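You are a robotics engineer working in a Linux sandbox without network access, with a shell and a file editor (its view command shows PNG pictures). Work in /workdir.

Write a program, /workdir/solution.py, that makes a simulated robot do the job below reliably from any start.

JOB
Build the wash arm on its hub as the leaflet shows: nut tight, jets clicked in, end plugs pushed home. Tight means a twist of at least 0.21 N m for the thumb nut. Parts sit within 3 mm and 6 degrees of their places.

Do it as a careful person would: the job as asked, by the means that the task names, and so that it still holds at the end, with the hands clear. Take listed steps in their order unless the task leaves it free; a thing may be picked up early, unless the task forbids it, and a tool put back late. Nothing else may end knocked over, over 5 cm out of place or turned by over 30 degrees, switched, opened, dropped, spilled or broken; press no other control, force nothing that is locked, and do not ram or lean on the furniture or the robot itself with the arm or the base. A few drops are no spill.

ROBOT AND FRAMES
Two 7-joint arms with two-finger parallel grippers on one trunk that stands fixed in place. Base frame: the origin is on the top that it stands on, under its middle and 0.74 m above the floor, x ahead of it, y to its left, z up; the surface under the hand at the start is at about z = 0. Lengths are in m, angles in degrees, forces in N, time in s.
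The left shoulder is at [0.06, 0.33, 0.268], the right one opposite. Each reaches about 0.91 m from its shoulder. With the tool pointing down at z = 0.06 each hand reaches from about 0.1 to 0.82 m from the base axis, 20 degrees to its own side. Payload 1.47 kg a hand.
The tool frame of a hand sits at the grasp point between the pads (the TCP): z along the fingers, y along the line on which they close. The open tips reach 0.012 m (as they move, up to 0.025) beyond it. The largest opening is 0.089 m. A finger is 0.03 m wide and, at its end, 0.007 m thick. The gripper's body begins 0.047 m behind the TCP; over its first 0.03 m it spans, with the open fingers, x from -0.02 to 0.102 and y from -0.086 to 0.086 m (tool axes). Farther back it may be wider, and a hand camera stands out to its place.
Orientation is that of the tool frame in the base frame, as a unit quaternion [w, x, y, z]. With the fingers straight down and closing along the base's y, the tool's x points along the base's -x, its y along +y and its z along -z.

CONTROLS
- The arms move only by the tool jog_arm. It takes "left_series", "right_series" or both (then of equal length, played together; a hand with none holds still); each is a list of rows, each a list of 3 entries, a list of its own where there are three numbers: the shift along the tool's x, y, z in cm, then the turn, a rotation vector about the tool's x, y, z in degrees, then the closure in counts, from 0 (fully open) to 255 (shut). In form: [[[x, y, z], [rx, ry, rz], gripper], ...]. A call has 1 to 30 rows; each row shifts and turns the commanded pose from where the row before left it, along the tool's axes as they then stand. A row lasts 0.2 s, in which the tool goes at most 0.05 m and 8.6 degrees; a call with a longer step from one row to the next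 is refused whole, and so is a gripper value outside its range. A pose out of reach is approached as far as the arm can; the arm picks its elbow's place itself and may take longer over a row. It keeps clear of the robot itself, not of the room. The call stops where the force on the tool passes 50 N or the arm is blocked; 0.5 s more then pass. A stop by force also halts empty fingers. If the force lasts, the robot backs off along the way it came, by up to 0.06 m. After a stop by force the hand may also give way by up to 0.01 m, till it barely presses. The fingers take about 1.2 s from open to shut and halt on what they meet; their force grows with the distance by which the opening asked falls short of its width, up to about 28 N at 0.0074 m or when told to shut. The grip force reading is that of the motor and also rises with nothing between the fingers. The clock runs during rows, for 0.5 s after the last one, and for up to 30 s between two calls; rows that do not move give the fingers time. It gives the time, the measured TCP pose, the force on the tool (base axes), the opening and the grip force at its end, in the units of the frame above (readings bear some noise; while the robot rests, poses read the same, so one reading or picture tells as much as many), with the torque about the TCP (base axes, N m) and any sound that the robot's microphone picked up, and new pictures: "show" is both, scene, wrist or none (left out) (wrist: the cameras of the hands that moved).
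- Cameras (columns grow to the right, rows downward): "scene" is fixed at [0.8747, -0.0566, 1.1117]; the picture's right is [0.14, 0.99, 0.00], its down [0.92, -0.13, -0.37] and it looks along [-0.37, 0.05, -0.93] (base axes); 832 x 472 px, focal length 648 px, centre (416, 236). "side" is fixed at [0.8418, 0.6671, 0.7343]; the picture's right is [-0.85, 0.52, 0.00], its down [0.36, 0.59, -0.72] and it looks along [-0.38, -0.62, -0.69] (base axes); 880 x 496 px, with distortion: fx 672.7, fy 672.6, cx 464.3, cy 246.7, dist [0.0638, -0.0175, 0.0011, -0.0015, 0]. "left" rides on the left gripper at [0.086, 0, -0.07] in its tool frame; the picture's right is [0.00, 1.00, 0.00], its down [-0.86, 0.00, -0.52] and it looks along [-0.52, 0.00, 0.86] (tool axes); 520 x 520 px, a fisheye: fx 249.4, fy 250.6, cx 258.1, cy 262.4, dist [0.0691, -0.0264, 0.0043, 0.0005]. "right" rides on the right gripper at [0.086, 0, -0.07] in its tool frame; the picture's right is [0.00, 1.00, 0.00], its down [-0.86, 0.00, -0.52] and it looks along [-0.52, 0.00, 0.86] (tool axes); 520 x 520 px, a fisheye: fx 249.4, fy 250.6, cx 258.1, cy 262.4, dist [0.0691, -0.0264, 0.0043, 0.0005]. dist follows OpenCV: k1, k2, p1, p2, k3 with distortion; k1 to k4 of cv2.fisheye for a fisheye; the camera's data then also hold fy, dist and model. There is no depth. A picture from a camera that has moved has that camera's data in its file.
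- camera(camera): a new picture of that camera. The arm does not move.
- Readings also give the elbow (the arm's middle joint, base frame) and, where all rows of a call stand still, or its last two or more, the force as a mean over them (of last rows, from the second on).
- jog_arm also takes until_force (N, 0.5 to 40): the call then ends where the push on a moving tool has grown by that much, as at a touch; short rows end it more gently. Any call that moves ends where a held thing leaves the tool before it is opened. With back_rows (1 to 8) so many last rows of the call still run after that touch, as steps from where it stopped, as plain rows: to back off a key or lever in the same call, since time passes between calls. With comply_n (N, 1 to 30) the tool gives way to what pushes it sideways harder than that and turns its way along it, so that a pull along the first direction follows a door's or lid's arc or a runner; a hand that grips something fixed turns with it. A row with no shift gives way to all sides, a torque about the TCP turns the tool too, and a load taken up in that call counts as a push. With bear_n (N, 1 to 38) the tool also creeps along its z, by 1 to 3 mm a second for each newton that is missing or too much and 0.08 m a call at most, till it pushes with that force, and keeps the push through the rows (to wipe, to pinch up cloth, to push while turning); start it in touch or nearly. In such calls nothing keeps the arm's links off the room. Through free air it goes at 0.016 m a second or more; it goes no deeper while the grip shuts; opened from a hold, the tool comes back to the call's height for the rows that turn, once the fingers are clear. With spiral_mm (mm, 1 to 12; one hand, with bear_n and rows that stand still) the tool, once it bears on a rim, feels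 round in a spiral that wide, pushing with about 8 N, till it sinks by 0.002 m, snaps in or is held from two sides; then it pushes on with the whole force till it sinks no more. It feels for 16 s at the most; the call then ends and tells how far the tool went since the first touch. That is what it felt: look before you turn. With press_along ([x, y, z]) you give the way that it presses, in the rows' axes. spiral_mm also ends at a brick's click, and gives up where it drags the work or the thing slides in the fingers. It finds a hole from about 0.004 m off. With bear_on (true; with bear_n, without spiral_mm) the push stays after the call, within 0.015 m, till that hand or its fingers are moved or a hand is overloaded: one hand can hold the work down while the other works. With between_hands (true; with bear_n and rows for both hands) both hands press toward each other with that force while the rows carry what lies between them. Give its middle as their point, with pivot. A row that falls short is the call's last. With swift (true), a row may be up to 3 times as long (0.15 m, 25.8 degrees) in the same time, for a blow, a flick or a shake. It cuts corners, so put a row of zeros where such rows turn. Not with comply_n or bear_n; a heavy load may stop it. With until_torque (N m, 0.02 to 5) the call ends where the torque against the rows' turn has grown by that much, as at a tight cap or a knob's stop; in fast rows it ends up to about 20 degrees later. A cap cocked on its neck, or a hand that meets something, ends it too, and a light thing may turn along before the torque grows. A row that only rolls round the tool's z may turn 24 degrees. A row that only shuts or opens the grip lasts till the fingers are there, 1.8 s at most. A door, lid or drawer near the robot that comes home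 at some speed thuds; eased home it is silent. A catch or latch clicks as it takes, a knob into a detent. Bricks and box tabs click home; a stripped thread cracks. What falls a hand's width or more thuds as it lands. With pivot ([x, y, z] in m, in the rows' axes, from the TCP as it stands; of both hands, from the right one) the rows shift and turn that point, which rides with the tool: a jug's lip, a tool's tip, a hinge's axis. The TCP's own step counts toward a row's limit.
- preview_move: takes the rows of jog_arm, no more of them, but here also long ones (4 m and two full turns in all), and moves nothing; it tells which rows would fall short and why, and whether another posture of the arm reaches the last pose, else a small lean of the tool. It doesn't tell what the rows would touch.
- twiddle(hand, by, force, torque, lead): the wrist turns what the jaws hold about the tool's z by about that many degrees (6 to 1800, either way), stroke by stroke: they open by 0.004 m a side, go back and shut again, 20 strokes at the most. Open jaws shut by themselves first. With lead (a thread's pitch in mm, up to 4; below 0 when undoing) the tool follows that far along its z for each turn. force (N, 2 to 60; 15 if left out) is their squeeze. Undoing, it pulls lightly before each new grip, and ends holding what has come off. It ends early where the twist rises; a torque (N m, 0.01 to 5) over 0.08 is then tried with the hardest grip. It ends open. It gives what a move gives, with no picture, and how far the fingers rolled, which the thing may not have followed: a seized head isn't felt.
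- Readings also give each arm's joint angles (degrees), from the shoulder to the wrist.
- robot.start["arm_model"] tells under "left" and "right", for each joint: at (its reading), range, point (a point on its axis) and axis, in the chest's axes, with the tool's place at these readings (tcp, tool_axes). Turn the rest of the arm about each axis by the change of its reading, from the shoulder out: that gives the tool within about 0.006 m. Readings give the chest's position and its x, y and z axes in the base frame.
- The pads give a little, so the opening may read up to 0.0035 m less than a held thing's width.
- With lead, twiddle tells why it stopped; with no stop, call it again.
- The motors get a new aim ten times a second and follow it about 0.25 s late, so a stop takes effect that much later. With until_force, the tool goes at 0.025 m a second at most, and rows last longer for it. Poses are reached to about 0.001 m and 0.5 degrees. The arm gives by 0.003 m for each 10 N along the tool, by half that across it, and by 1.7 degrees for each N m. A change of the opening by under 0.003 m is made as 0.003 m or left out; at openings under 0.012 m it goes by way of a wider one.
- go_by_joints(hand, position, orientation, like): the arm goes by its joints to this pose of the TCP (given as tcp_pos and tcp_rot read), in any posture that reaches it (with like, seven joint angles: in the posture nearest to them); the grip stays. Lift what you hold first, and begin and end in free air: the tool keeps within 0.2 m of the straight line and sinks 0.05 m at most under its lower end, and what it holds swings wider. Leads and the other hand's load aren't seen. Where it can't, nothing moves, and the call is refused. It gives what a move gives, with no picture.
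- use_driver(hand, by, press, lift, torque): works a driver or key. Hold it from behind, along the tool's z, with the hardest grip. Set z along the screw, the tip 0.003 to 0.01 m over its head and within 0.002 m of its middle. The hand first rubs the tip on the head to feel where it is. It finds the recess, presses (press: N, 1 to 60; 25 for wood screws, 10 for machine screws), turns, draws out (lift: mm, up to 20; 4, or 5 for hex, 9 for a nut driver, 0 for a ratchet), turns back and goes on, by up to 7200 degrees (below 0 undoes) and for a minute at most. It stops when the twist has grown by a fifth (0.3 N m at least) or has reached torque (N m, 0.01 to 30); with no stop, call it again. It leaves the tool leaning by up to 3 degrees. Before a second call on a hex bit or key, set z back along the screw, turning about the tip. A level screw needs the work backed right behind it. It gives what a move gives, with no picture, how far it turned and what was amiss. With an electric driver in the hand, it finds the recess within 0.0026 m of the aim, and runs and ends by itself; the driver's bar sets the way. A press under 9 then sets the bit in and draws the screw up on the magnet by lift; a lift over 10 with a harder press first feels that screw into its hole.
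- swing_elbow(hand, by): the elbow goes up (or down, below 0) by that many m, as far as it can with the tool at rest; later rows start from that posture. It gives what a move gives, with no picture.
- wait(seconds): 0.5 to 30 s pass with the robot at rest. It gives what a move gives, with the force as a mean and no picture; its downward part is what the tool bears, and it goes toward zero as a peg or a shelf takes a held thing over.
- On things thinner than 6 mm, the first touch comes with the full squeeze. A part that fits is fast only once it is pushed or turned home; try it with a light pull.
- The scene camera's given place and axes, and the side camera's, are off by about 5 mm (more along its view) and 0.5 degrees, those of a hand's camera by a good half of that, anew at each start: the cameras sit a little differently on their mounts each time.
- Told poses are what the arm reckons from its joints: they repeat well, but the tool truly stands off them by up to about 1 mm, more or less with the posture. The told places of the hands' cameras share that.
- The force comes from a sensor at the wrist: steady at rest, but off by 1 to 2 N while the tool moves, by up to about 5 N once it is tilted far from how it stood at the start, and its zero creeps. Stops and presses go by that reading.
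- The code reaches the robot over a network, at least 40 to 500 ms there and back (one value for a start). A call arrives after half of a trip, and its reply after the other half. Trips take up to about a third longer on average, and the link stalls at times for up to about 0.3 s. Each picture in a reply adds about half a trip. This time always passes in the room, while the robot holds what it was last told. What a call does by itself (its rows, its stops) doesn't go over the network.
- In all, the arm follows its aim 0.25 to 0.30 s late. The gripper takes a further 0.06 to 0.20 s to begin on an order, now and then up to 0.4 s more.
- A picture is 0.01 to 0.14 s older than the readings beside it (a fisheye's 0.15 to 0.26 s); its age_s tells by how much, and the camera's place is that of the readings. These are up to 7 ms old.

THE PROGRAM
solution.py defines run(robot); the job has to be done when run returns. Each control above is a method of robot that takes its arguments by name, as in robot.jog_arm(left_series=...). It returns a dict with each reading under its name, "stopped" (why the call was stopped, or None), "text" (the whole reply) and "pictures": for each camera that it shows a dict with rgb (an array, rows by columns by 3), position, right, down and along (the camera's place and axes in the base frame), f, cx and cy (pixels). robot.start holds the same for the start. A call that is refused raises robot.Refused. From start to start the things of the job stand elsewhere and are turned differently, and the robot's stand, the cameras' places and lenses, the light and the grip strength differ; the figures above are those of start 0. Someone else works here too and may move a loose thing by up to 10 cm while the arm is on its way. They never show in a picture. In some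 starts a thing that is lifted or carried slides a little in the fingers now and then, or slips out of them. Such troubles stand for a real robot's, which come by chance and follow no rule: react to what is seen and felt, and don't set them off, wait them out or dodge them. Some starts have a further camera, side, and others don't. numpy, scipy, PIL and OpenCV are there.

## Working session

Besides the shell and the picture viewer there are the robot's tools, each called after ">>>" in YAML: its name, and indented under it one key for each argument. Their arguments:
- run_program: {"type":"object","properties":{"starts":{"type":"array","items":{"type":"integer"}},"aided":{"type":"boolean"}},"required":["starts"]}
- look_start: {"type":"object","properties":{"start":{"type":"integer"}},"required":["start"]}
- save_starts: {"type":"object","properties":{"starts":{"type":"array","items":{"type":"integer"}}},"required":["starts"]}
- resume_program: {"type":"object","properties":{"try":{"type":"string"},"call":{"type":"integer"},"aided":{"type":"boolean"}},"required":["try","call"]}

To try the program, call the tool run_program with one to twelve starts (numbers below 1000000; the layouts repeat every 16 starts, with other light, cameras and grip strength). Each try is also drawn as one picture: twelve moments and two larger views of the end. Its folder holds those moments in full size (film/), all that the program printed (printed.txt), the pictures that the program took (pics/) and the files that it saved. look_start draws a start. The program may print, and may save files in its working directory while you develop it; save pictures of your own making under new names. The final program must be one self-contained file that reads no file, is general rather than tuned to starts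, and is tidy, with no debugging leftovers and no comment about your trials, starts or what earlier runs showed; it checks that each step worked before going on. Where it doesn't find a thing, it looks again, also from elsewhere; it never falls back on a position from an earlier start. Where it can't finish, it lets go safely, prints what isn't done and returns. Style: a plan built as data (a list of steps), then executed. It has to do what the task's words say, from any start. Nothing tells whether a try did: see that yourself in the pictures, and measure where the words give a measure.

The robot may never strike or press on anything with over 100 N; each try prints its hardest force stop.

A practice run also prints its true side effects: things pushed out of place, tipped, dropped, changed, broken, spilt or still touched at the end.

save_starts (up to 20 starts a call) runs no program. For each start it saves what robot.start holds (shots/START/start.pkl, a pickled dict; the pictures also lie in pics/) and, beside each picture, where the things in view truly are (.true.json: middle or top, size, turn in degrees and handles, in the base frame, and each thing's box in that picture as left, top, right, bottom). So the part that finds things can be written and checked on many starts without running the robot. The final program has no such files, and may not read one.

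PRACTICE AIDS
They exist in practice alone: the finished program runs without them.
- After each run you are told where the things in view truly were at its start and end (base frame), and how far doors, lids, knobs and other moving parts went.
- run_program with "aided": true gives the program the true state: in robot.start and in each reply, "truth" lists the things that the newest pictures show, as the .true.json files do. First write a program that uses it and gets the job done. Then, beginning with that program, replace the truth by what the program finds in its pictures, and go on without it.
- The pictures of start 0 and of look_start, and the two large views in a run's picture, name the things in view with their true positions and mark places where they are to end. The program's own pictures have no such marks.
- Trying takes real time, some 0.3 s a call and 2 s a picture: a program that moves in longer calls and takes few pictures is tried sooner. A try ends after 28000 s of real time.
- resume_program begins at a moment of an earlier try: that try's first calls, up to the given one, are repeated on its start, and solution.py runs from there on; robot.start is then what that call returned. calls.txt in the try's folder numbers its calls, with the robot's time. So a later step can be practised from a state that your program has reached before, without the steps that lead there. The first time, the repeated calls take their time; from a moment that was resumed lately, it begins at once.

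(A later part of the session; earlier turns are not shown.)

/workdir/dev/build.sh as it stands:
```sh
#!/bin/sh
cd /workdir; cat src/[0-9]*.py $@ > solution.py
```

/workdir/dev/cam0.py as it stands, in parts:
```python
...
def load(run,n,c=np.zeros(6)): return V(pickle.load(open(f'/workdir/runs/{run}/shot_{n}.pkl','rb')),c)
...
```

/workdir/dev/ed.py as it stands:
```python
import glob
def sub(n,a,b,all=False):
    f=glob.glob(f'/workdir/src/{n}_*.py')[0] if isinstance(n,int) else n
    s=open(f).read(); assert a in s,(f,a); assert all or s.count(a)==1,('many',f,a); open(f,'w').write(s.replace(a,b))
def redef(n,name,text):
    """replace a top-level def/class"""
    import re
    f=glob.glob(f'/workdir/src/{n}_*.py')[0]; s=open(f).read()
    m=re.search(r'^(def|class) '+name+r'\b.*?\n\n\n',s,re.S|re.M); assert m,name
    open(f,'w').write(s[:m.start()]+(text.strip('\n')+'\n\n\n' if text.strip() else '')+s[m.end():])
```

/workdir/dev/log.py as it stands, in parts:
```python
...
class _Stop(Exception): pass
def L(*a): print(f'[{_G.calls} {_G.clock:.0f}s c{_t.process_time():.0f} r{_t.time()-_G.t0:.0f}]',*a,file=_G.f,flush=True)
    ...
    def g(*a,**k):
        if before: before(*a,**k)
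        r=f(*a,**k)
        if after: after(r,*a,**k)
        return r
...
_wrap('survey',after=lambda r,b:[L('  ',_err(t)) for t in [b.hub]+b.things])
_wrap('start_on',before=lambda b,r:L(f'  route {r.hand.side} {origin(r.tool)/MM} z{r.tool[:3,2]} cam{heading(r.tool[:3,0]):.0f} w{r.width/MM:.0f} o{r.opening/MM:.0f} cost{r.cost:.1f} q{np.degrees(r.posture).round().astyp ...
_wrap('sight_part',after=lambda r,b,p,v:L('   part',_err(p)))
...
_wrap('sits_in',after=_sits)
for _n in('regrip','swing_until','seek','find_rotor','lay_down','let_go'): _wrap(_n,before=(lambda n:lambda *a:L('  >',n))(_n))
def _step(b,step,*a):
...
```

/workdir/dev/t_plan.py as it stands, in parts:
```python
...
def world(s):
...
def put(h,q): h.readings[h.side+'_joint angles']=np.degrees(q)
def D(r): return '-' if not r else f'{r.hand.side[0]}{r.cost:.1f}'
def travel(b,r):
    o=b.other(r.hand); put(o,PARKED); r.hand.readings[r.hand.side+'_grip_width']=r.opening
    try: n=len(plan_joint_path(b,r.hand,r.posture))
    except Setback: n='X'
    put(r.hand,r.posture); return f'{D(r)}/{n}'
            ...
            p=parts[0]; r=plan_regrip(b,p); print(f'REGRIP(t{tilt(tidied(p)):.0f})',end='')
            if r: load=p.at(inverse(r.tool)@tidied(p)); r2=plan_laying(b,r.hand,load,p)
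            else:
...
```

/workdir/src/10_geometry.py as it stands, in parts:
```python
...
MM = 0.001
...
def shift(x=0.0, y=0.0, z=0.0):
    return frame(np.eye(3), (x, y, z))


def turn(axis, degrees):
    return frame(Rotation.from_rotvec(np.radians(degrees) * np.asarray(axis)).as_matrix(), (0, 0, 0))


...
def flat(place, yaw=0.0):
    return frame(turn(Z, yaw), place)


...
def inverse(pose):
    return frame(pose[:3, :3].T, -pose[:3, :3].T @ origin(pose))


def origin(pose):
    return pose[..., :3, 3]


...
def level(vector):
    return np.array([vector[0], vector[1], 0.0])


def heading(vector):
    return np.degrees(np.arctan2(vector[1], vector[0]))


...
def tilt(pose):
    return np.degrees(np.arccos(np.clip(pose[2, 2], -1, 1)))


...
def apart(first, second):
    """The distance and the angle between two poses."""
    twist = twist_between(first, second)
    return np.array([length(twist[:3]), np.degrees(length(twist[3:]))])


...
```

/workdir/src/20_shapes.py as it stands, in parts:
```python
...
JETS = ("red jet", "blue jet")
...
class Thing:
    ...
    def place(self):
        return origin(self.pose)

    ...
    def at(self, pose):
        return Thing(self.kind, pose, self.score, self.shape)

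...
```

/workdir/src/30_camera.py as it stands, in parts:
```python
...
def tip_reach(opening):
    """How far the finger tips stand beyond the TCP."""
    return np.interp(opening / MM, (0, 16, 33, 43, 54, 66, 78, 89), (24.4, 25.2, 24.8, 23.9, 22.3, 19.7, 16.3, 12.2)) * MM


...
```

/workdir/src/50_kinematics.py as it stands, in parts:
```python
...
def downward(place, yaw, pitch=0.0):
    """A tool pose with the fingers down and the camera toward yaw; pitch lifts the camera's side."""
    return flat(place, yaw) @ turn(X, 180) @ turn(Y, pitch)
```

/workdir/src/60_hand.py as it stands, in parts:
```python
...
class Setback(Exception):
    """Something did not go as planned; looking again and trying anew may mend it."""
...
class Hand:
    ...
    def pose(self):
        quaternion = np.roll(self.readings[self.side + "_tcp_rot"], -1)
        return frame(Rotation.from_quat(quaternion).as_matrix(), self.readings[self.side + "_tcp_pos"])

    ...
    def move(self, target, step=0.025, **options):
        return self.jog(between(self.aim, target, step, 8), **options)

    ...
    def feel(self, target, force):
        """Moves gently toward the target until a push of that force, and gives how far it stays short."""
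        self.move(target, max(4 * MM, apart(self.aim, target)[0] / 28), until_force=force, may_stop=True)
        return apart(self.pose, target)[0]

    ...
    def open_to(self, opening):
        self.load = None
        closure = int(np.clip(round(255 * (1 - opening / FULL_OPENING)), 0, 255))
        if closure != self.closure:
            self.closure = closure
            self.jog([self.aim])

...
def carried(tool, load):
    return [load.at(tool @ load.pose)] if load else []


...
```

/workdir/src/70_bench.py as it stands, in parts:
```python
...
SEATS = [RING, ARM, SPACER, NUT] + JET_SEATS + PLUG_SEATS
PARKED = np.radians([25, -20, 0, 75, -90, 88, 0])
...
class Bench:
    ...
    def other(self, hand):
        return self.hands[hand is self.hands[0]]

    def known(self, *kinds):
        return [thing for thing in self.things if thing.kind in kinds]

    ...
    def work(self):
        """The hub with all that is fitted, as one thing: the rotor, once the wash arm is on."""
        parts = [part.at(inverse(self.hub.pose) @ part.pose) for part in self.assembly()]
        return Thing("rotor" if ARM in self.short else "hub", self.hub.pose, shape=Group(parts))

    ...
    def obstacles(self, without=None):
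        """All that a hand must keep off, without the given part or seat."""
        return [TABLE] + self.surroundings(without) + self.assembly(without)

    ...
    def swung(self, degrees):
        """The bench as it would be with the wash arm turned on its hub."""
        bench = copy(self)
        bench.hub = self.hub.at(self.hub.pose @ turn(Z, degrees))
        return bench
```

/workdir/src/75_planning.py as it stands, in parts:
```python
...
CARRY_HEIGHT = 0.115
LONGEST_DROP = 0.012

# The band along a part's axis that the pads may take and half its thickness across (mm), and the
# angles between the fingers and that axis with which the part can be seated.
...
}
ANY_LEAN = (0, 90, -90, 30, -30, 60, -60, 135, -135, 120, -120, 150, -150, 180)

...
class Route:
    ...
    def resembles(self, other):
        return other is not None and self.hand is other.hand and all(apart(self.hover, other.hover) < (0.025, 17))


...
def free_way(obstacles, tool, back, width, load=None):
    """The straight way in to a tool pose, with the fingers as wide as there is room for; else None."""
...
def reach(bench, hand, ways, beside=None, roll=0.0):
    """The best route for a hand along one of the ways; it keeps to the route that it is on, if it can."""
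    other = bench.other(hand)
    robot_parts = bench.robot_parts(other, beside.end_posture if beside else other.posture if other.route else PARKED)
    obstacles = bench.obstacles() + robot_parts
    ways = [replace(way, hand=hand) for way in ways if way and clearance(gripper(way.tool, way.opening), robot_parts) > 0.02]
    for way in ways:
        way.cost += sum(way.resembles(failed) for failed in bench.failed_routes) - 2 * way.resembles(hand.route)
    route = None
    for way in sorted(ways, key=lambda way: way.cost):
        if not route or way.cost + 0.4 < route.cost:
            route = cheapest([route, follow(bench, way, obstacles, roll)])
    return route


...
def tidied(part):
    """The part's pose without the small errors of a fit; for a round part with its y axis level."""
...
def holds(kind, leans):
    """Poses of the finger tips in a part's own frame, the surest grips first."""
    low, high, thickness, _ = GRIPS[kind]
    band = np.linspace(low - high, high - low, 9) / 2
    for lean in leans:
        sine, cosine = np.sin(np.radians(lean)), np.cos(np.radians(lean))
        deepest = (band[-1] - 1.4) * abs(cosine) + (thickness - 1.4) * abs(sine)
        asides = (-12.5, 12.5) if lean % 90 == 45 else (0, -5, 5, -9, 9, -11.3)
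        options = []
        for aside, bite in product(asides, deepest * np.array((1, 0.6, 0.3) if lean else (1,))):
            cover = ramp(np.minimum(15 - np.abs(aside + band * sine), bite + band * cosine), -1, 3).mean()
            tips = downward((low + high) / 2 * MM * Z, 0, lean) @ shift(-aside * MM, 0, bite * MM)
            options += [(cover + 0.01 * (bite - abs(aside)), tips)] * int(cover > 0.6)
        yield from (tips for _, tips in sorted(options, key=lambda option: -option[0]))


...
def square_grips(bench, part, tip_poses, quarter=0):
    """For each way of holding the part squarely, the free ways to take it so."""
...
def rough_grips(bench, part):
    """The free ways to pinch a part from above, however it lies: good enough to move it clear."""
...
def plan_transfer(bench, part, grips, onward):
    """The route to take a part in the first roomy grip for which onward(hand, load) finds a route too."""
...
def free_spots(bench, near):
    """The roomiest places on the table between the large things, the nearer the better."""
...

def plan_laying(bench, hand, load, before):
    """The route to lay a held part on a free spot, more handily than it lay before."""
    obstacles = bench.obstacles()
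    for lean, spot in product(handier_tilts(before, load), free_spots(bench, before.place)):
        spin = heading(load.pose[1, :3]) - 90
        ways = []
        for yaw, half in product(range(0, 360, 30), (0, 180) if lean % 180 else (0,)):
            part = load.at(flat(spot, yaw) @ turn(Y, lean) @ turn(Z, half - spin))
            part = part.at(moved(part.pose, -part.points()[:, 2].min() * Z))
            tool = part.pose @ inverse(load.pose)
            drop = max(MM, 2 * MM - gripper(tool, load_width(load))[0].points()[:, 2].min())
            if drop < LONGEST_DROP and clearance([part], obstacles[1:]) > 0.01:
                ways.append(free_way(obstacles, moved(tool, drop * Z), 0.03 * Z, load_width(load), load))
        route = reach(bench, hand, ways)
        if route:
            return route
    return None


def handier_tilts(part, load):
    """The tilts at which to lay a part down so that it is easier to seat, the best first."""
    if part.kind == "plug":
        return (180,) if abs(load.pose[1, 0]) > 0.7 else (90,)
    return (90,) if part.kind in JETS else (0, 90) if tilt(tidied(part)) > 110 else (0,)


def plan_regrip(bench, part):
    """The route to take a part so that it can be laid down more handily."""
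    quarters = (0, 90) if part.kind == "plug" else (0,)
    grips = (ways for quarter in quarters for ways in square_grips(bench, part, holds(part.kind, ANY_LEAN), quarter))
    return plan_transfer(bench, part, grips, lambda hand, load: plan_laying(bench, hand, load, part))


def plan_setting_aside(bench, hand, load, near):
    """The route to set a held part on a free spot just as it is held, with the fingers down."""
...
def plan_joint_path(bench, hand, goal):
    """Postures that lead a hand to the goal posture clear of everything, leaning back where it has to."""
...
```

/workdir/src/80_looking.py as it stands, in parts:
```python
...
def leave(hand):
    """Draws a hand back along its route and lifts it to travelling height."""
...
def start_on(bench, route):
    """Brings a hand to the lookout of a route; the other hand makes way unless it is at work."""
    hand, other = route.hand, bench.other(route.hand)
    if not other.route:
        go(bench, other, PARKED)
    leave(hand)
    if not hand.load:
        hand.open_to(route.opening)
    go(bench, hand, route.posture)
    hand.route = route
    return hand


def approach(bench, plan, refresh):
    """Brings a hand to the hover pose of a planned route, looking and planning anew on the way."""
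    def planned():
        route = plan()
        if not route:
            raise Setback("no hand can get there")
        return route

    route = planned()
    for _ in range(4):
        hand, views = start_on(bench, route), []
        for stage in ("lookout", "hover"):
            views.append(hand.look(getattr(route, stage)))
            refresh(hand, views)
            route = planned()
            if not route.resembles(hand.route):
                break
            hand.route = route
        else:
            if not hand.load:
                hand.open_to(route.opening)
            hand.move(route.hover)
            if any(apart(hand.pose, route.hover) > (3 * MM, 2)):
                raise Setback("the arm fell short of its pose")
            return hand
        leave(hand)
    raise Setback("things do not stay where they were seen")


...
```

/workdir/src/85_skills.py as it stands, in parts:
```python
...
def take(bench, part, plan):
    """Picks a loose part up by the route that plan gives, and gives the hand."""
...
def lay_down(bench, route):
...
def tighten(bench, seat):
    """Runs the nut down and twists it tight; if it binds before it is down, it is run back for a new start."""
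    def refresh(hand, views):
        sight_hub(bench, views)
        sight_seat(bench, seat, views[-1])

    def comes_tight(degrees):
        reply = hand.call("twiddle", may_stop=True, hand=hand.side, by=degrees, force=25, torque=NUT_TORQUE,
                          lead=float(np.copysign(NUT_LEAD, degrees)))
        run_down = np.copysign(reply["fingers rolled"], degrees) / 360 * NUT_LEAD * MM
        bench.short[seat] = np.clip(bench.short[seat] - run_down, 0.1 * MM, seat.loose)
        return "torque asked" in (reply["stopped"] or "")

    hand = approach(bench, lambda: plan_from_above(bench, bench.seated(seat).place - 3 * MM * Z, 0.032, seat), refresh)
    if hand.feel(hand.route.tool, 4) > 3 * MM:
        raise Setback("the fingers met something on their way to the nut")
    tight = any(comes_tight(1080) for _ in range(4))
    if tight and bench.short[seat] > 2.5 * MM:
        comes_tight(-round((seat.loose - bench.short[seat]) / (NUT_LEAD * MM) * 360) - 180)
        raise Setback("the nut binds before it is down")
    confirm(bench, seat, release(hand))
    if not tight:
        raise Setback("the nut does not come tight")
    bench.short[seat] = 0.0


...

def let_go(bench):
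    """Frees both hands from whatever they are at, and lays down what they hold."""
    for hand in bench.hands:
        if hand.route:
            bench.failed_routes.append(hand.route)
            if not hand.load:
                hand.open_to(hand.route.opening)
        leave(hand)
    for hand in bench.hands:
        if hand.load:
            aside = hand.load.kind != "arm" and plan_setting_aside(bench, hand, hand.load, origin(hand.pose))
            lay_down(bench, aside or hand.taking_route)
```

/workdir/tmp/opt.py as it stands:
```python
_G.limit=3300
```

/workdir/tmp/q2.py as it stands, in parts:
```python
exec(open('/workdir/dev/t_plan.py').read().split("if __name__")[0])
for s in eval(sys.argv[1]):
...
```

```bash
cd /workdir && export OMP_NUM_THREADS=1 OPENBLAS_NUM_THREADS=1 && grep -n -A4 "^def downward" src/10_geometry.py; cat > tmp/e.py <<'EOF'
exec(open('/workdir/dev/ed.py').read())
sub(75,"135, -135, ","")
sub(75,"""        asides = (-12.5, 12.5) if lean % 90 == 45 else (0, -5, 5, -9, 9, -11.3)
        options = []
        for aside, bite in product(asides, deepest""","""        options = []
        for aside, bite in product((0, -5, 5, -9, 9, -11.3), deepest""")
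sub(75,"LONGEST_DROP = 0.012\n","LONGEST_DROP = 0.012\nNUT_WIDTH = 0.032\n")
sub(75,"def plan_laying(bench, hand, load, before):","def plan_laying(bench, hand, load, near):")
sub(75,'''    obstacles = bench.obstacles()
    for lean, spot in product(handier_tilts(before, load), free_spots(bench, before.place)):
        spin = heading(load.pose[1, :3]) - 90
''','''    obstacles, lean, spin = bench.obstacles(), handy_tilt(load), heading(load.pose[1, :3]) - 90
    for spot in free_spots(bench, near):
''')
sub(75,"on a free spot, more handily than it lay before.","on a free spot, at its handy tilt.")
redef(75,'handier_tilts','''
def handy_tilt(load):
    """The tilt at which to lay a held part down so that it is easier to seat."""
    if load.kind == "plug":
        return 180 if abs(load.pose[1, 0]) > 0.7 else 90
    return 90 if load.kind in JETS else 0
''')
sub(75,'''plan_laying(bench, hand, load, part))
''','''plan_laying(bench, hand, load, part.place))


def plan_meeting(bench, hand, load):
    """The route for a hand to point at the other one, high in front of the trunk."""
    side = np.sign(hand.linkage.shoulder[1])
    tool = downward(np.array((0.45, 0.045 * side, 0.25)), -90 * side, 90)
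    return reach(bench, hand, [free_way(bench.obstacles(), tool, -0.03 * tool[:3, 2], NUT_WIDTH, load)])


def plan_by_collar(bench, nut):
    """The route to take an upturned nut by its collar, which leaves its head free for the other hand."""
    ways = [replace(way, opening=NUT_WIDTH - 5 * MM) for way in next(square_grips(bench, nut, [shift(z=-4.2 * MM)]))]
    return plan_transfer(bench, nut, [ways], partial(plan_meeting, bench))
''')
sub(85,"3 * MM * Z, 0.032, seat)","3 * MM * Z, NUT_WIDTH, seat)")
sub(80,'''    """Brings a hand to the lookout of a route; the other hand makes way unless it is at work."""
''','''    """Brings a hand to the lookout of a route; the other hand makes way unless it is at work."""
    if not route:
        raise Setback("no hand can get there")
''')
sub(80,'''    def planned():
        route = plan()
        if not route:
            raise Setback("no hand can get there")
        return route

    route = planned()
''','''    route = plan()
''')
sub(80,'''            route = planned()
            if not route.resembles(hand.route):''','''            route = plan()
            if not hand.route.resembles(route):''')
sub(85,'''    if not route:
        raise Setback("there is no room to lay the part down")
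''','')
redef(85,'regrip','''
def pass_over(bench, giver):
    """Passes a nut that is held by its collar to the other hand, which takes its head; gives that hand."""
    taker = bench.other(giver)
    for hand in (giver, taker):
        start_on(bench, plan_meeting(bench, hand, hand.load))
        hand.move(hand.route.hover)
        hand.move(hand.route.tool)
    taker.feel(giver.pose @ shift(giver.load.place[0], 0, 2 * tip_reach(NUT_WIDTH) + 3.5 * MM) @ turn(X, 180), 4)
    taker.open_to(0)
    if abs(taker.opening - NUT_WIDTH) > 4 * MM:
        raise Setback("the other hand missed the nut")
    taker.load = carried(inverse(taker.pose) @ giver.pose, giver.load)[0]
    giver.open_to(giver.route.opening)
    for hand in (giver, taker):
        leave(hand)
    return taker


def regrip(bench, part):
    """Lays an awkward part on a free spot: more handily if it can be held squarely, else as it comes."""
    def plan_pinch():
        return plan_transfer(bench, part, rough_grips(bench, part),
                             lambda hand, load: plan_setting_aside(bench, hand, load, part.place))

    if part.kind == "nut" and tilt(part.pose) > 135 and plan_by_collar(bench, part):
        hand = pass_over(bench, take(bench, part, lambda: plan_by_collar(bench, part)))
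        lay_down(bench, plan_laying(bench, hand, hand.load, origin(hand.pose)))
    elif plan_regrip(bench, part):
        hand = take(bench, part, lambda: plan_regrip(bench, part))
        lay_down(bench, plan_laying(bench, hand, hand.load, part.place))
    else:
        hand = take(bench, part, plan_pinch)
        lay_down(bench, plan_setting_aside(bench, hand, hand.load, part.place))
''')
redef(85,'let_go','''
def let_go(bench):
    """Frees both hands from whatever they are at, and lays down what they hold."""
    for hand in bench.hands:
        if hand.route:
            bench.failed_routes.append(hand.route)
            if not hand.load:
                hand.open_to(hand.route.opening)
    for hand in bench.hands:
        leave(hand)
    for hand in bench.hands:
        if hand.load:
            aside = hand.load.kind != "arm" and plan_setting_aside(bench, hand, hand.load, origin(hand.pose))
            lay_down(bench, aside or hand.taking_route)
''')
sub('dev/t_plan.py',"plan_laying(b,r.hand,load,p)","plan_laying(b,r.hand,load,p.place)")
sub('dev/log.py',"'find_rotor',","'find_rotor','pass_over',")
sub('dev/log.py',"before=lambda b,r:L(f'  route","before=lambda b,r:r and L(f'  route")
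EOF
python3 tmp/e.py; cat > tmp/t.py <<'EOF'
__name__='x'
exec(open('/workdir/dev/t_plan.py').read())
for s in (7,3,0):
    b=world(s)
    for k in('ring','arm','spacer'): b.things.remove(b.known(k)[0])
    b.short={s:0. for s in SEATS[:3]}; b.hub=b.swung(-40).hub
    p=b.known('nut')[0]; p.pose=flat(level(p.place)+8.5*MM*Z)@turn(Y,180)
    r=plan_by_collar(b,p); print(travel(b,r),origin(r.tool)/MM); g=r.hand; g.load=p.at(inverse(r.tool)@tidied(p)); b.things.remove(p); t=b.other(g)
    for h in (g,t):
        r=plan_meeting(b,h,h.load); print(D(r),r.tool[:3,0],r.tool[:3,2],np.degrees(r.end_posture).round(),len(plan_joint_path(b,h,r.posture))); put(h,r.end_posture); h.route=r
    T=g.route.tool@shift(g.load.place[0], 0, 2 * tip_reach(NUT_WIDTH) + 3.5 * MM) @ turn(X, 180); print(apart(T,t.route.tool))
    t.load=carried(inverse(T)@g.route.tool,g.load)[0]; print(t.load.place/MM,t.load.pose[:3,2]); g.load=g.route=t.route=None
    print(len(plan_joint_path(b,g,PARKED)))
    r=plan_laying(b,t,t.load,origin(T)); print(travel(b,r),origin(r.tool))
EOF
python3 tmp/t.py
```

```text
l2.3/2 [481.25 458.32  37.53]
l1.7 [ 0. -0.  1.] [ 0. -1. -0.] [  35.    9.  -30.  138.   97.   90. -145.] 3
r1.5 [-0.  0.  1.] [ 0.  1. -0.] [   6.    8.    0.  138.   95.   86. -146.] 2
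[0.04 0.  ]
[ 0.   -0.   24.12] [ 0.  0. -1.]
2
r0.5/3 [ 0.37 -0.03  0.03]Traceback (most recent call last):
  File "/workdir/tmp/t.py", line 8, in <module>
    r=plan_by_collar(b,p); print(travel(b,r),origin(r.tool)/MM); g=r.hand; g.load=p.at(inverse(r.tool)@tidied(p)); b.things.remove(p); t=b.other(g)
                                 ~~~~~~^^^^^
  File "<string>", line 19, in travel
AttributeError: 'NoneType' object has no attribute 'hand'
```

```bash
cd /workdir && echo '_G.limit=6500' > tmp/opt.py && dev/build.sh dev/log.py tmp/opt.py && python3 -c "
import ast;ast.parse(open('solution.py').read())" && df -h /workdir | tail -1 && du -sh runs
```

```text
/dev/vda        252G  3.1G   79G   4% /
1.6G	runs
```

>>> run_program:
  starts: [48,49,51,52,55,57,60,61]
  aided: true

```text
start 48: the program ran to its end; ended at 558 s after 280 calls; force stops 0; side effects: none; picture: runs/022_start48/film.png
truly, at the start (base frame, m): wash arm hub middle [0.425, -0.094, 0.047], turned 121.0 degrees; bearing ring middle [0.461, 0.228, 0.023], turned -36.0 degrees; wash arm middle [0.529, -0.385, 0.025], turned 52.0 degrees; end plug middle [0.4, 0.195, 0.029], turned -90.0 degrees; end plug middle [0.4, 0.265, 0.029], turned 90.0 degrees; brass spacer middle [0.586, 0.138, 0.014], turned -51.0 degrees; blue jet middle [0.565, 0.23, 0.021], turned 90.0 degrees; blue jet middle [0.434, 0.133, 0.008], turned -117.0 degrees; red jet middle [0.565, 0.18, 0.021], turned 90.0 degrees; blue jet middle [0.568, 0.329, 0.008], turned 121.0 degrees; blue jet middle [0.611, 0.298, 0.008], turned -80.0 degrees; red jet middle [0.515, 0.18, 0.021], turned 90.0 degrees; thumb nut middle [0.46, 0.285, 0.027], turned 90.0 degrees; wash arm leaflet middle [0.181,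 -0.032, 0.133], turned 96.0 degrees; green drying board middle [0.48, 0.23, 0.013], turned 90.0 degrees; blue saucer middle [0.38, 0.5, 0.018], turned 90.0 degrees
truly, at the end (base frame, m): wash arm hub middle [0.418, -0.099, 0.047], turned 121.0 degrees; bearing ring middle [0.418, -0.099, 0.035], turned -37.0 degrees; wash arm middle [0.418, -0.1, 0.055], turned 61.0 degrees; end plug middle [0.4, 0.195, 0.029], turned -90.0 degrees; end plug middle [0.4, 0.265, 0.029], turned 90.0 degrees; brass spacer middle [0.586, 0.138, 0.014], turned -51.0 degrees; blue jet middle [0.565, 0.23, 0.021], turned 90.0 degrees; blue jet middle [0.434, 0.133, 0.008], turned -117.0 degrees; red jet middle [0.565, 0.18, 0.021], turned 90.0 degrees; blue jet middle [0.568, 0.329, 0.008], turned 121.0 degrees; blue jet middle [0.611, 0.298, 0.008], turned -80.0 degrees; red jet middle [0.515, 0.18, 0.021], turned 90.0 degrees; thumb nut middle [0.46, 0.285, 0.027], turned 90.0 degrees
Could not fit the wash arm: the wash arm does not go in.
Could not fit the wash arm: the wash arm does not go in.
Could not fit the brass spacer: the arm fell short of its pose.
Could not fit the brass spacer: the fingers met something on their way to the spacer.
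Could not fit the brass spacer: things do not stay where they were seen.
in g
    r=f(*a,**k)
  File "solution.py", line 2116, in carry_out
    survey(bench)
    ~~~~~~^^^^^^^
  File "solution.py", line 2161, in g
    r=f(*a,**k)
  File "solution.py", line 1662, in survey
    find_rotor(bench)
    ~~~~~~~~~~^^^^^^^
  File "solution.py", line 2161, in g
    r=f(*a,**k)
  File "solution.py", line 1613, in find_rotor
    found = Thing(work.kind, work.pose, LEAST_FIT)
  File "<string>", line 7, in __init__
  File "solution.py", line 264, in __post_init__
    self.shape = self.shape or SHAPES[self.kind]
                               ~~~~~~^^^^^^^^^^^
KeyError: 'rotor'

calls 280 clock 549 cpu 146 real 925

start 49: the program ran to its end; ended at 2856 s after 1047 calls; force stops 0; side effects: none; picture: runs/022_start49/film.png
truly, at the start (base frame, m): wash arm hub middle [0.515, -0.067, 0.047], turned 101.0 degrees; bearing ring middle [0.46, 0.175, 0.023], turned 90.0 degrees; wash arm middle [0.558, -0.404, 0.026], turned -87.0 degrees; end plug middle [0.4, 0.195, 0.029], turned -90.0 degrees; end plug middle [0.4, 0.265, 0.029], turned 90.0 degrees; brass spacer middle [0.488, 0.225, 0.022], turned 6.0 degrees; blue jet middle [0.565, 0.23, 0.021], turned 90.0 degrees; blue jet middle [0.611, 0.201, 0.008], turned 116.0 degrees; red jet middle [0.552, 0.132, 0.008], turned 59.0 degrees; blue jet middle [0.61, 0.296, 0.008], turned -128.0 degrees; blue jet middle [0.565, 0.28, 0.021], turned 90.0 degrees; red jet middle [0.515, 0.18, 0.021], turned 90.0 degrees; thumb nut middle [0.46, 0.285, 0.027], turned 90.0 degrees; wash arm leaflet middle [0.203, -0.02, 0.133], turned 95.0 degrees; green drying board middle [0.48, 0.23, 0.013], turned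 90.0 degrees; yellow drying board middle [0.469, -0.378, 0.008], turned 100.0 degrees
truly, at the end (base frame, m): wash arm hub middle [0.515, -0.067, 0.047], turned 101.0 degrees; bearing ring middle [0.515, -0.067, 0.035], turned 90.0 degrees; wash arm middle [0.515, -0.067, 0.055], turned -29.0 degrees; end plug middle [0.358, 0.021, 0.055], turned 151.0 degrees; end plug middle [0.659, -0.147, 0.055], turned -28.0 degrees; brass spacer middle [0.515, -0.066, 0.076], turned -33.0 degrees; blue jet middle [0.473, -0.043, 0.069], turned 75.0 degrees; blue jet middle [0.593, -0.11, 0.069], turned -158.0 degrees; red jet middle [0.401, -0.003, 0.069], turned -115.0 degrees; blue jet middle [0.437, -0.023, 0.069], turned 26.0 degrees; blue jet middle [0.557, -0.09, 0.069], turned 75.0 degrees; red jet middle [0.628, -0.13, 0.069], turned 58.0 degrees; thumb nut middle [0.515, -0.067, 0.088], turned 96.0 degrees
Could not fit the brass spacer: the spacer slipped out of the fingers.
Could not fit the brass spacer: the spacer slipped out of the fingers.
Could not fit the first end plug: the first end plug does not go in.
Could not fit the first end plug: the first end plug does not go in.
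Could not fit the second end plug: the second end plug does not sit in its place.
Could not fit the second end plug: the plug is not where it was.
Could not fit the second end plug: the plug is not where it was.
in g
    r=f(*a,**k)
  File "solution.py", line 2116, in carry_out
    survey(bench)
    ~~~~~~^^^^^^^
  File "solution.py", line 2161, in g
    r=f(*a,**k)
  File "solution.py", line 1662, in survey
    find_rotor(bench)
    ~~~~~~~~~~^^^^^^^
  File "solution.py", line 2161, in g
    r=f(*a,**k)
  File "solution.py", line 1613, in find_rotor
    found = Thing(work.kind, work.pose, LEAST_FIT)
  File "<string>", line 7, in __init__
  File "solution.py", line 264, in __post_init__
    self.shape = self.shape or SHAPES[self.kind]
                               ~~~~~~^^^^^^^^^^^
KeyError: 'rotor'

calls 1047 clock 2846 cpu 932 real 3971

start 51: the program ran to its end; ended at 2492 s after 882 calls; force stops 0; side effects: none; picture: runs/022_start51/film.png
truly, at the start (base frame, m): wash arm hub middle [0.442, -0.501, 0.047], turned 78.0 degrees; bearing ring middle [0.416, -0.3, 0.023], turned -156.0 degrees; wash arm middle [0.485, -0.86, 0.025], turned 80.0 degrees; end plug middle [0.35, -0.255, 0.029], turned -90.0 degrees; end plug middle [0.35, -0.185, 0.029], turned 90.0 degrees; brass spacer middle [0.471, -0.312, 0.015], turned -76.0 degrees; blue jet middle [0.515, -0.22, 0.021], turned 90.0 degrees; blue jet middle [0.465, -0.22, 0.021], turned 90.0 degrees; red jet middle [0.557, -0.294, 0.011], turned -77.0 degrees; blue jet middle [0.559, -0.15, 0.008], turned 66.0 degrees; blue jet middle [0.515, -0.17, 0.021], turned 90.0 degrees; red jet middle [0.528, -0.319, 0.008], turned -76.0 degrees; thumb nut middle [0.37, -0.122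, 0.013], turned 73.0 degrees; blue saucer middle [0.33, 0.05, 0.018], turned 90.0 degrees; green drying board middle [0.43, -0.22, 0.013], turned 90.0 degrees; red napkin middle [0.482, 0.227, 0.028], its own corners [[0.503, 0.197, 0.001], [0.484, 0.351, 0.001], [0.386, 0.163, 0.027], [0.468, 0.078, 0.009]], 21% lying open
truly, at the end (base frame, m): wash arm hub middle [0.441, -0.501, 0.047], turned 78.0 degrees; bearing ring middle [0.441, -0.501, 0.035], turned -156.0 degrees; wash arm middle [0.441, -0.502, 0.055], turned -103.0 degrees; end plug middle [0.397, -0.687, 0.055], turned -103.0 degrees; end plug middle [0.481, -0.334, 0.055], turned 78.0 degrees; brass spacer middle [0.442, -0.502, 0.076], turned 120.0 degrees; blue jet middle [0.462, -0.415, 0.069], turned 165.0 degrees; blue jet middle [0.452, -0.455, 0.069], turned -164.0 degrees; red jet middle [0.471, -0.375, 0.069], turned 154.0 degrees; blue jet middle [0.421, -0.588, 0.069], turned 172.0 degrees; blue jet middle [0.43, -0.548, 0.069], turned 169.0 degrees; red jet middle [0.411, -0.628, 0.069], turned -3.0 degrees; thumb nut middle [0.441, -0.501, 0.088], turned 66.0 degrees
Could not fit the outer jet on the first side: the red jet is not where it was.
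Could not fit the outer jet on the second side: no hand can get there.
Could not fit the first end plug: no hand can get there.
Could not fit the first end plug: the arm fell short of its pose.
Could not fit the second end plug: the second end plug does not sit in its place.
Could not fit the second end plug: the plug is not where it was.
Could not fit the second end plug: the plug is not where it was.
in g
    r=f(*a,**k)
  File "solution.py", line 2116, in carry_out
    survey(bench)
    ~~~~~~^^^^^^^
  File "solution.py", line 2161, in g
    r=f(*a,**k)
  File "solution.py", line 1662, in survey
    find_rotor(bench)
    ~~~~~~~~~~^^^^^^^
  File "solution.py", line 2161, in g
    r=f(*a,**k)
  File "solution.py", line 1613, in find_rotor
    found = Thing(work.kind, work.pose, LEAST_FIT)
  File "<string>", line 7, in __init__
  File "solution.py", line 264, in __post_init__
    self.shape = self.shape or SHAPES[self.kind]
                               ~~~~~~^^^^^^^^^^^
KeyError: 'rotor'

calls 882 clock 2479 cpu 933 real 3549

start 52: the program ran to its end; ended at 984 s after 442 calls; force stops 0; side effects: none; picture: runs/022_start52/film.png
truly, at the start (base frame, m): wash arm hub middle [0.535, 0.021, 0.047], turned 169.0 degrees; bearing ring middle [0.46, 0.275, 0.023], turned 90.0 degrees; wash arm middle [0.498, -0.268, 0.026], turned 149.0 degrees; end plug middle [0.4, 0.295, 0.029], turned -90.0 degrees; end plug middle [0.4, 0.365, 0.029], turned 90.0 degrees; brass spacer middle [0.46, 0.33, 0.022], turned 90.0 degrees; blue jet middle [0.565, 0.33, 0.021], turned 90.0 degrees; blue jet middle [0.515, 0.33, 0.021], turned 90.0 degrees; red jet middle [0.565, 0.28, 0.021], turned 90.0 degrees; blue jet middle [0.515, 0.38, 0.021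], turned 90.0 degrees; blue jet middle [0.526, 0.424, 0.008], turned -179.0 degrees; red jet middle [0.535, 0.227, 0.008], turned 50.0 degrees; thumb nut middle [0.46, 0.385, 0.027], turned 90.0 degrees; wash arm leaflet middle [0.183, -0.044, 0.133], turned 90.0 degrees; green drying board middle [0.48, 0.33, 0.013], turned 90.0 degrees; blue saucer middle [0.38, 0.6, 0.018], turned 90.0 degrees
truly, at the end (base frame, m): wash arm hub middle [0.535, 0.021, 0.047], turned 168.0 degrees; bearing ring middle [0.535, 0.021, 0.035], turned 91.0 degrees; wash arm middle [0.535, 0.021, 0.055], turned -170.0 degrees; end plug middle [0.4, 0.295, 0.029], turned -90.0 degrees; end plug middle [0.4, 0.365, 0.029], turned 90.0 degrees; brass spacer middle [0.535, 0.021, 0.076], turned 100.0 degrees; blue jet middle [0.582, 0.03, 0.069], turned 102.0 degrees; blue jet middle [0.488, 0.013, 0.069], turned 94.0 degrees; red jet middle [0.663, 0.045, 0.069], turned 102.0 degrees; blue jet middle [0.623, 0.037, 0.069], turned 102.0 degrees; blue jet middle [0.448, 0.005, 0.069], turned 104.0 degrees; red jet middle [0.407, -0.002, 0.069], turned -173.0 degrees; thumb nut middle [0.535, 0.021, 0.088], turned 85.0 degrees
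Could not click in the outer jet on the second side: the fingers did not meet the outer jet on the second side.
Could not click in the outer jet on the second side: the fingers did not meet the outer jet on the second side.
Could not click in the outer jet on the second side: the fingers did not meet the outer jet on the second side.
in g
    r=f(*a,**k)
  File "solution.py", line 2116, in carry_out
    survey(bench)
    ~~~~~~^^^^^^^
  File "solution.py", line 2161, in g
    r=f(*a,**k)
  File "solution.py", line 1662, in survey
    find_rotor(bench)
    ~~~~~~~~~~^^^^^^^
  File "solution.py", line 2161, in g
    r=f(*a,**k)
  File "solution.py", line 1613, in find_rotor
    found = Thing(work.kind, work.pose, LEAST_FIT)
  File "<string>", line 7, in __init__
  File "solution.py", line 264, in __post_init__
    self.shape = self.shape or SHAPES[self.kind]
                               ~~~~~~^^^^^^^^^^^
KeyError: 'rotor'

calls 442 clock 975 cpu 179 real 1445

start 55: the program ran to its end; ended at 1049 s after 364 calls; force stops 0; side effects: none; picture: runs/022_start55/film.png
truly, at the start (base frame, m): wash arm hub middle [0.462, 0.073, 0.047], turned -141.0 degrees; bearing ring middle [0.46, 0.275, 0.023], turned 90.0 degrees; wash arm middle [0.406, -0.283, 0.026], turned 116.0 degrees; end plug middle [0.4, 0.295, 0.029], turned -90.0 degrees; end plug middle [0.4, 0.365, 0.029], turned 90.0 degrees; brass spacer middle [0.603, 0.359, 0.014], turned 141.0 degrees; blue jet middle [0.511, 0.229, 0.008], turned 143.0 degrees; blue jet middle [0.515, 0.33, 0.021], turned 90.0 degrees; red jet middle [0.563, 0.236, 0.008], turned -4.0 degrees; blue jet middle [0.368, 0.427, 0.008], turned 73.0 degrees; blue jet middle [0.612, 0.425, 0.008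], turned 6.0 degrees; red jet middle [0.515, 0.28, 0.021], turned 90.0 degrees; thumb nut middle [0.481, 0.458, 0.009], turned -131.0 degrees; green drying board middle [0.48, 0.33, 0.013], turned 90.0 degrees; yellow drying board middle [0.476, -0.269, 0.008], turned 99.0 degrees
truly, at the end (base frame, m): wash arm hub middle [0.462, 0.073, 0.047], turned -141.0 degrees; bearing ring middle [0.461, 0.073, 0.035], turned 89.0 degrees; wash arm middle [0.461, 0.073, 0.055], turned -180.0 degrees; end plug middle [0.4, 0.295, 0.029], turned -90.0 degrees; end plug middle [0.4, 0.365, 0.029], turned 90.0 degrees; brass spacer middle [0.462, 0.073, 0.076], turned 162.0 degrees; blue jet middle [0.55, 0.073, 0.07], turned 84.0 degrees; blue jet middle [0.414, 0.073, 0.07], turned 118.0 degrees; red jet middle [0.563, 0.236, 0.008], turned -4.0 degrees; blue jet middle [0.283, 0.424, 0.008], turned 13.0 degrees; blue jet middle [0.509, 0.073, 0.07], turned 116.0 degrees; red jet middle [0.515, 0.28, 0.021], turned 90.0 degrees; thumb nut middle [0.462, 0.073, 0.088], turned -110.0 degrees
Could not fit the thumb nut: the nut is not where it was.
Could not fit the middle jet on the second side: the left hand has no free way.
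Could not fit the middle jet on the second side: the left hand has no free way.
Could not fit the middle jet on the second side: the left hand has no free way.
in g
    r=f(*a,**k)
  File "solution.py", line 2116, in carry_out
    survey(bench)
    ~~~~~~^^^^^^^
  File "solution.py", line 2161, in g
    r=f(*a,**k)
  File "solution.py", line 1662, in survey
    find_rotor(bench)
    ~~~~~~~~~~^^^^^^^
  File "solution.py", line 2161, in g
    r=f(*a,**k)
  File "solution.py", line 1613, in find_rotor
    found = Thing(work.kind, work.pose, LEAST_FIT)
  File "<string>", line 7, in __init__
  File "solution.py", line 264, in __post_init__
    self.shape = self.shape or SHAPES[self.kind]
                               ~~~~~~^^^^^^^^^^^
KeyError: 'rotor'

calls 364 clock 1038 cpu 280 real 1468

start 57: the program ran to its end; ended at 1534 s after 668 calls; force stops 0; side effects: none; picture: runs/022_start57/film.png
truly, at the start (base frame, m): wash arm hub middle [0.496, -0.073, 0.047], turned -5.0 degrees; bearing ring middle [0.46, 0.175, 0.023], turned 90.0 degrees; wash arm middle [0.438, -0.368, 0.026], turned -33.0 degrees; end plug middle [0.4, 0.195, 0.029], turned -90.0 degrees; end plug middle [0.4, 0.265, 0.029], turned 90.0 degrees; brass spacer middle [0.46, 0.23, 0.022], turned 90.0 degrees; blue jet middle [0.565, 0.23, 0.021], turned 90.0 degrees; blue jet middle [0.445, 0.328, 0.008], turned 0.0 degrees; red jet middle [0.565, 0.18, 0.021], turned 90.0 degrees; blue jet middle [0.515, 0.28, 0.021], turned 90.0 degrees; blue jet middle [0.36, 0.32, 0.008], turned 102.0 degrees; red jet middle [0.515, 0.18, 0.021], turned 90.0 degrees; thumb nut middle [0.491, 0.333, 0.015], turned -162.0 degrees; green drying board middle [0.48, 0.23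, 0.013], turned 90.0 degrees; wash arm leaflet middle [0.175, -0.002, 0.133], turned 93.0 degrees; blue saucer middle [0.38, 0.5, 0.018], turned 90.0 degrees
truly, at the end (base frame, m): wash arm hub middle [0.497, -0.074, 0.047], turned -5.0 degrees; bearing ring middle [0.497, -0.074, 0.035], turned 86.0 degrees; wash arm middle [0.497, -0.074, 0.055], turned -28.0 degrees; end plug middle [0.336, 0.01, 0.055], turned 153.0 degrees; end plug middle [0.643, -0.15, 0.055], turned -28.0 degrees; brass spacer middle [0.497, -0.074, 0.076], turned 88.0 degrees; blue jet middle [0.54, -0.096, 0.069], turned -7.0 degrees; blue jet middle [0.576, -0.115, 0.069], turned 146.0 degrees; red jet middle [0.612, -0.134, 0.069], turned 49.0 degrees; blue jet middle [0.454, -0.052, 0.069], turned 60.0 degrees; blue jet middle [0.418, -0.033, 0.069], turned 56.0 degrees; red jet middle [0.382, -0.014, 0.069], turned 63.0 degrees; thumb nut middle [0.497, -0.074, 0.088], turned 4.0 degrees
Could not fit the second end plug: the second end plug does not go in.
Could not fit the second end plug: the hub is not where it was.
in g
    r=f(*a,**k)
  File "solution.py", line 2116, in carry_out
    survey(bench)
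    ~~~~~~^^^^^^^
  File "solution.py", line 2161, in g
    r=f(*a,**k)
  File "solution.py", line 1662, in survey
    find_rotor(bench)
    ~~~~~~~~~~^^^^^^^
  File "solution.py", line 2161, in g
    r=f(*a,**k)
  File "solution.py", line 1613, in find_rotor
    found = Thing(work.kind, work.pose, LEAST_FIT)
  File "<string>", line 7, in __init__
  File "solution.py", line 264, in __post_init__
    self.shape = self.shape or SHAPES[self.kind]
                               ~~~~~~^^^^^^^^^^^
KeyError: 'rotor'

calls 668 clock 1524 cpu 277 real 2267

start 60: the program ran to its end; ended at 2289 s after 941 calls; force stops 0; side effects: none; picture: runs/022_start60/film.png
truly, at the start (base frame, m): wash arm hub middle [0.432, -0.05, 0.047], turned -136.0 degrees; bearing ring middle [0.462, 0.133, 0.014], turned 71.0 degrees; wash arm middle [0.536, -0.403, 0.026], turned -78.0 degrees; end plug middle [0.4, 0.195, 0.029], turned -90.0 degrees; end plug middle [0.4, 0.265, 0.029], turned 90.0 degrees; brass spacer middle [0.402, 0.324, 0.013], turned 12.0 degrees; blue jet middle [0.589, 0.327, 0.008], turned 36.0 degrees; blue jet middle [0.515, 0.23, 0.021], turned 90.0 degrees; red jet middle [0.607, 0.179, 0.008], turned 6.0 degrees; blue jet middle [0.488, 0.333, 0.008], turned -77.0 degrees; blue jet middle [0.565, 0.28, 0.021], turned 90.0 degrees; red jet middle [0.53, 0.132, 0.008], turned 165.0 degrees; thumb nut middle [0.46, 0.285, 0.027], turned 90.0 degrees; blue saucer middle [0.38, 0.5, 0.018], turned 90.0 degrees; glass holder middle [0.26, 0.497, 0.035], turned 90.0 degrees; white serving board middle [0.285, 0.5, 0.005], turned 90.0 degrees
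truly, at the end (base frame, m): wash arm hub middle [0.432, -0.049, 0.047], turned -136.0 degrees; bearing ring middle [0.432, -0.049, 0.035], turned 4.0 degrees; wash arm middle [0.432, -0.05, 0.055], turned -64.0 degrees; end plug middle [0.51, -0.206, 0.055], turned -63.0 degrees; end plug middle [0.555, -0.289, 0.011], turned 0.0 degrees; brass spacer middle [0.432, -0.05, 0.076], turned -28.0 degrees; blue jet middle [0.472, -0.13, 0.069], turned -101.0 degrees; blue jet middle [0.454, -0.093, 0.069], turned 53.0 degrees; red jet middle [0.49, -0.166, 0.069], turned -129.0 degrees; blue jet middle [0.393, 0.03, 0.069], turned 55.0 degrees; blue jet middle [0.411, -0.007, 0.069], turned 45.0 degrees; red jet middle [0.374, 0.066, 0.069], turned 33.0 degrees; thumb nut middle [0.432, -0.049, 0.088], turned 39.0 degrees
Could not fit the first end plug: the first end plug does not go in.
Could not fit the first end plug: the first end plug does not go in.
Could not fit the second end plug: the plug cannot be taken the right way.
Could not fit the second end plug: the plug cannot be taken the right way.
Could not fit the second end plug: the plug cannot be taken the right way.
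in g
    r=f(*a,**k)
  File "solution.py", line 2116, in carry_out
    survey(bench)
    ~~~~~~^^^^^^^
  File "solution.py", line 2161, in g
    r=f(*a,**k)
  File "solution.py", line 1662, in survey
    find_rotor(bench)
    ~~~~~~~~~~^^^^^^^
  File "solution.py", line 2161, in g
    r=f(*a,**k)
  File "solution.py", line 1613, in find_rotor
    found = Thing(work.kind, work.pose, LEAST_FIT)
  File "<string>", line 7, in __init__
  File "solution.py", line 264, in __post_init__
    self.shape = self.shape or SHAPES[self.kind]
                               ~~~~~~^^^^^^^^^^^
KeyError: 'rotor'

calls 941 clock 2279 cpu 722 real 3359

start 61: the program ran to its end; ended at 1368 s after 543 calls; force stops 0; side effects: none; picture: runs/022_start61/film.png
truly, at the start (base frame, m): wash arm hub middle [0.418, -0.581, 0.047], turned -123.0 degrees; bearing ring middle [0.525, -0.227, 0.023], turned 176.0 degrees; wash arm middle [0.418, -0.865, 0.025], turned 36.0 degrees; end plug middle [0.35, -0.255, 0.029], turned -90.0 degrees; end plug middle [0.35, -0.185, 0.029], turned 90.0 degrees; brass spacer middle [0.41, -0.22, 0.022], turned 90.0 degrees; blue jet middle [0.506, -0.316, 0.008], turned -148.0 degrees; blue jet middle [0.368, -0.319, 0.008], turned 158.0 degrees; red jet middle [0.515, -0.27, 0.021], turned 90.0 degrees; blue jet middle [0.465, -0.17, 0.021], turned 90.0 degrees; blue jet middle [0.515, -0.17, 0.021], turned 90.0 degrees; red jet middle [0.465, -0.27, 0.021], turned 90.0 degrees; thumb nut middle [0.41, -0.165, 0.027], turned 90.0 degrees; blue saucer middle [0.33, 0.05, 0.018], turned 90.0 degrees; wash arm leaflet middle [0.105, -0.634, 0.133], turned 99.0 degrees; glass holder middle [0.21, 0.047, 0.035], turned 90.0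 degrees
truly, at the end (base frame, m): wash arm hub middle [0.418, -0.581, 0.047], turned -123.0 degrees; bearing ring middle [0.418, -0.581, 0.035], turned -176.0 degrees; wash arm middle [0.418, -0.581, 0.055], turned 83.0 degrees; end plug middle [0.442, -0.404, 0.054], turned 83.0 degrees; end plug middle [0.395, -0.759, 0.056], turned -97.0 degrees; brass spacer middle [0.418, -0.581, 0.076], turned -38.0 degrees; blue jet middle [0.407, -0.669, 0.069], turned -33.0 degrees; blue jet middle [0.43, -0.493, 0.069], turned 168.0 degrees; red jet middle [0.401, -0.71, 0.069], turned 49.0 degrees; blue jet middle [0.425, -0.533, 0.069], turned 174.0 degrees; blue jet middle [0.412, -0.629, 0.069], turned 166.0 degrees; red jet middle [0.435, -0.452, 0.069], turned 174.0 degrees; thumb nut middle [0.418, -0.581, 0.088], turned 74.0 degrees
Could not fit the bearing ring: the ring is not where it was.
Could not fit the first end plug: it found no way there; nothing moved.
Could not fit the second end plug: the hub is not where it was.
in g
    r=f(*a,**k)
  File "solution.py", line 2116, in carry_out
    survey(bench)
    ~~~~~~^^^^^^^
  File "solution.py", line 2161, in g
    r=f(*a,**k)
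  File "solution.py", line 1662, in survey
    find_rotor(bench)
    ~~~~~~~~~~^^^^^^^
  File "solution.py", line 2161, in g
    r=f(*a,**k)
  File "solution.py", line 1613, in find_rotor
    found = Thing(work.kind, work.pose, LEAST_FIT)
  File "<string>", line 7, in __init__
  File "solution.py", line 264, in __post_init__
    self.shape = self.shape or SHAPES[self.kind]
                               ~~~~~~^^^^^^^^^^^
KeyError: 'rotor'

calls 543 clock 1354 cpu 267 real 1986
```

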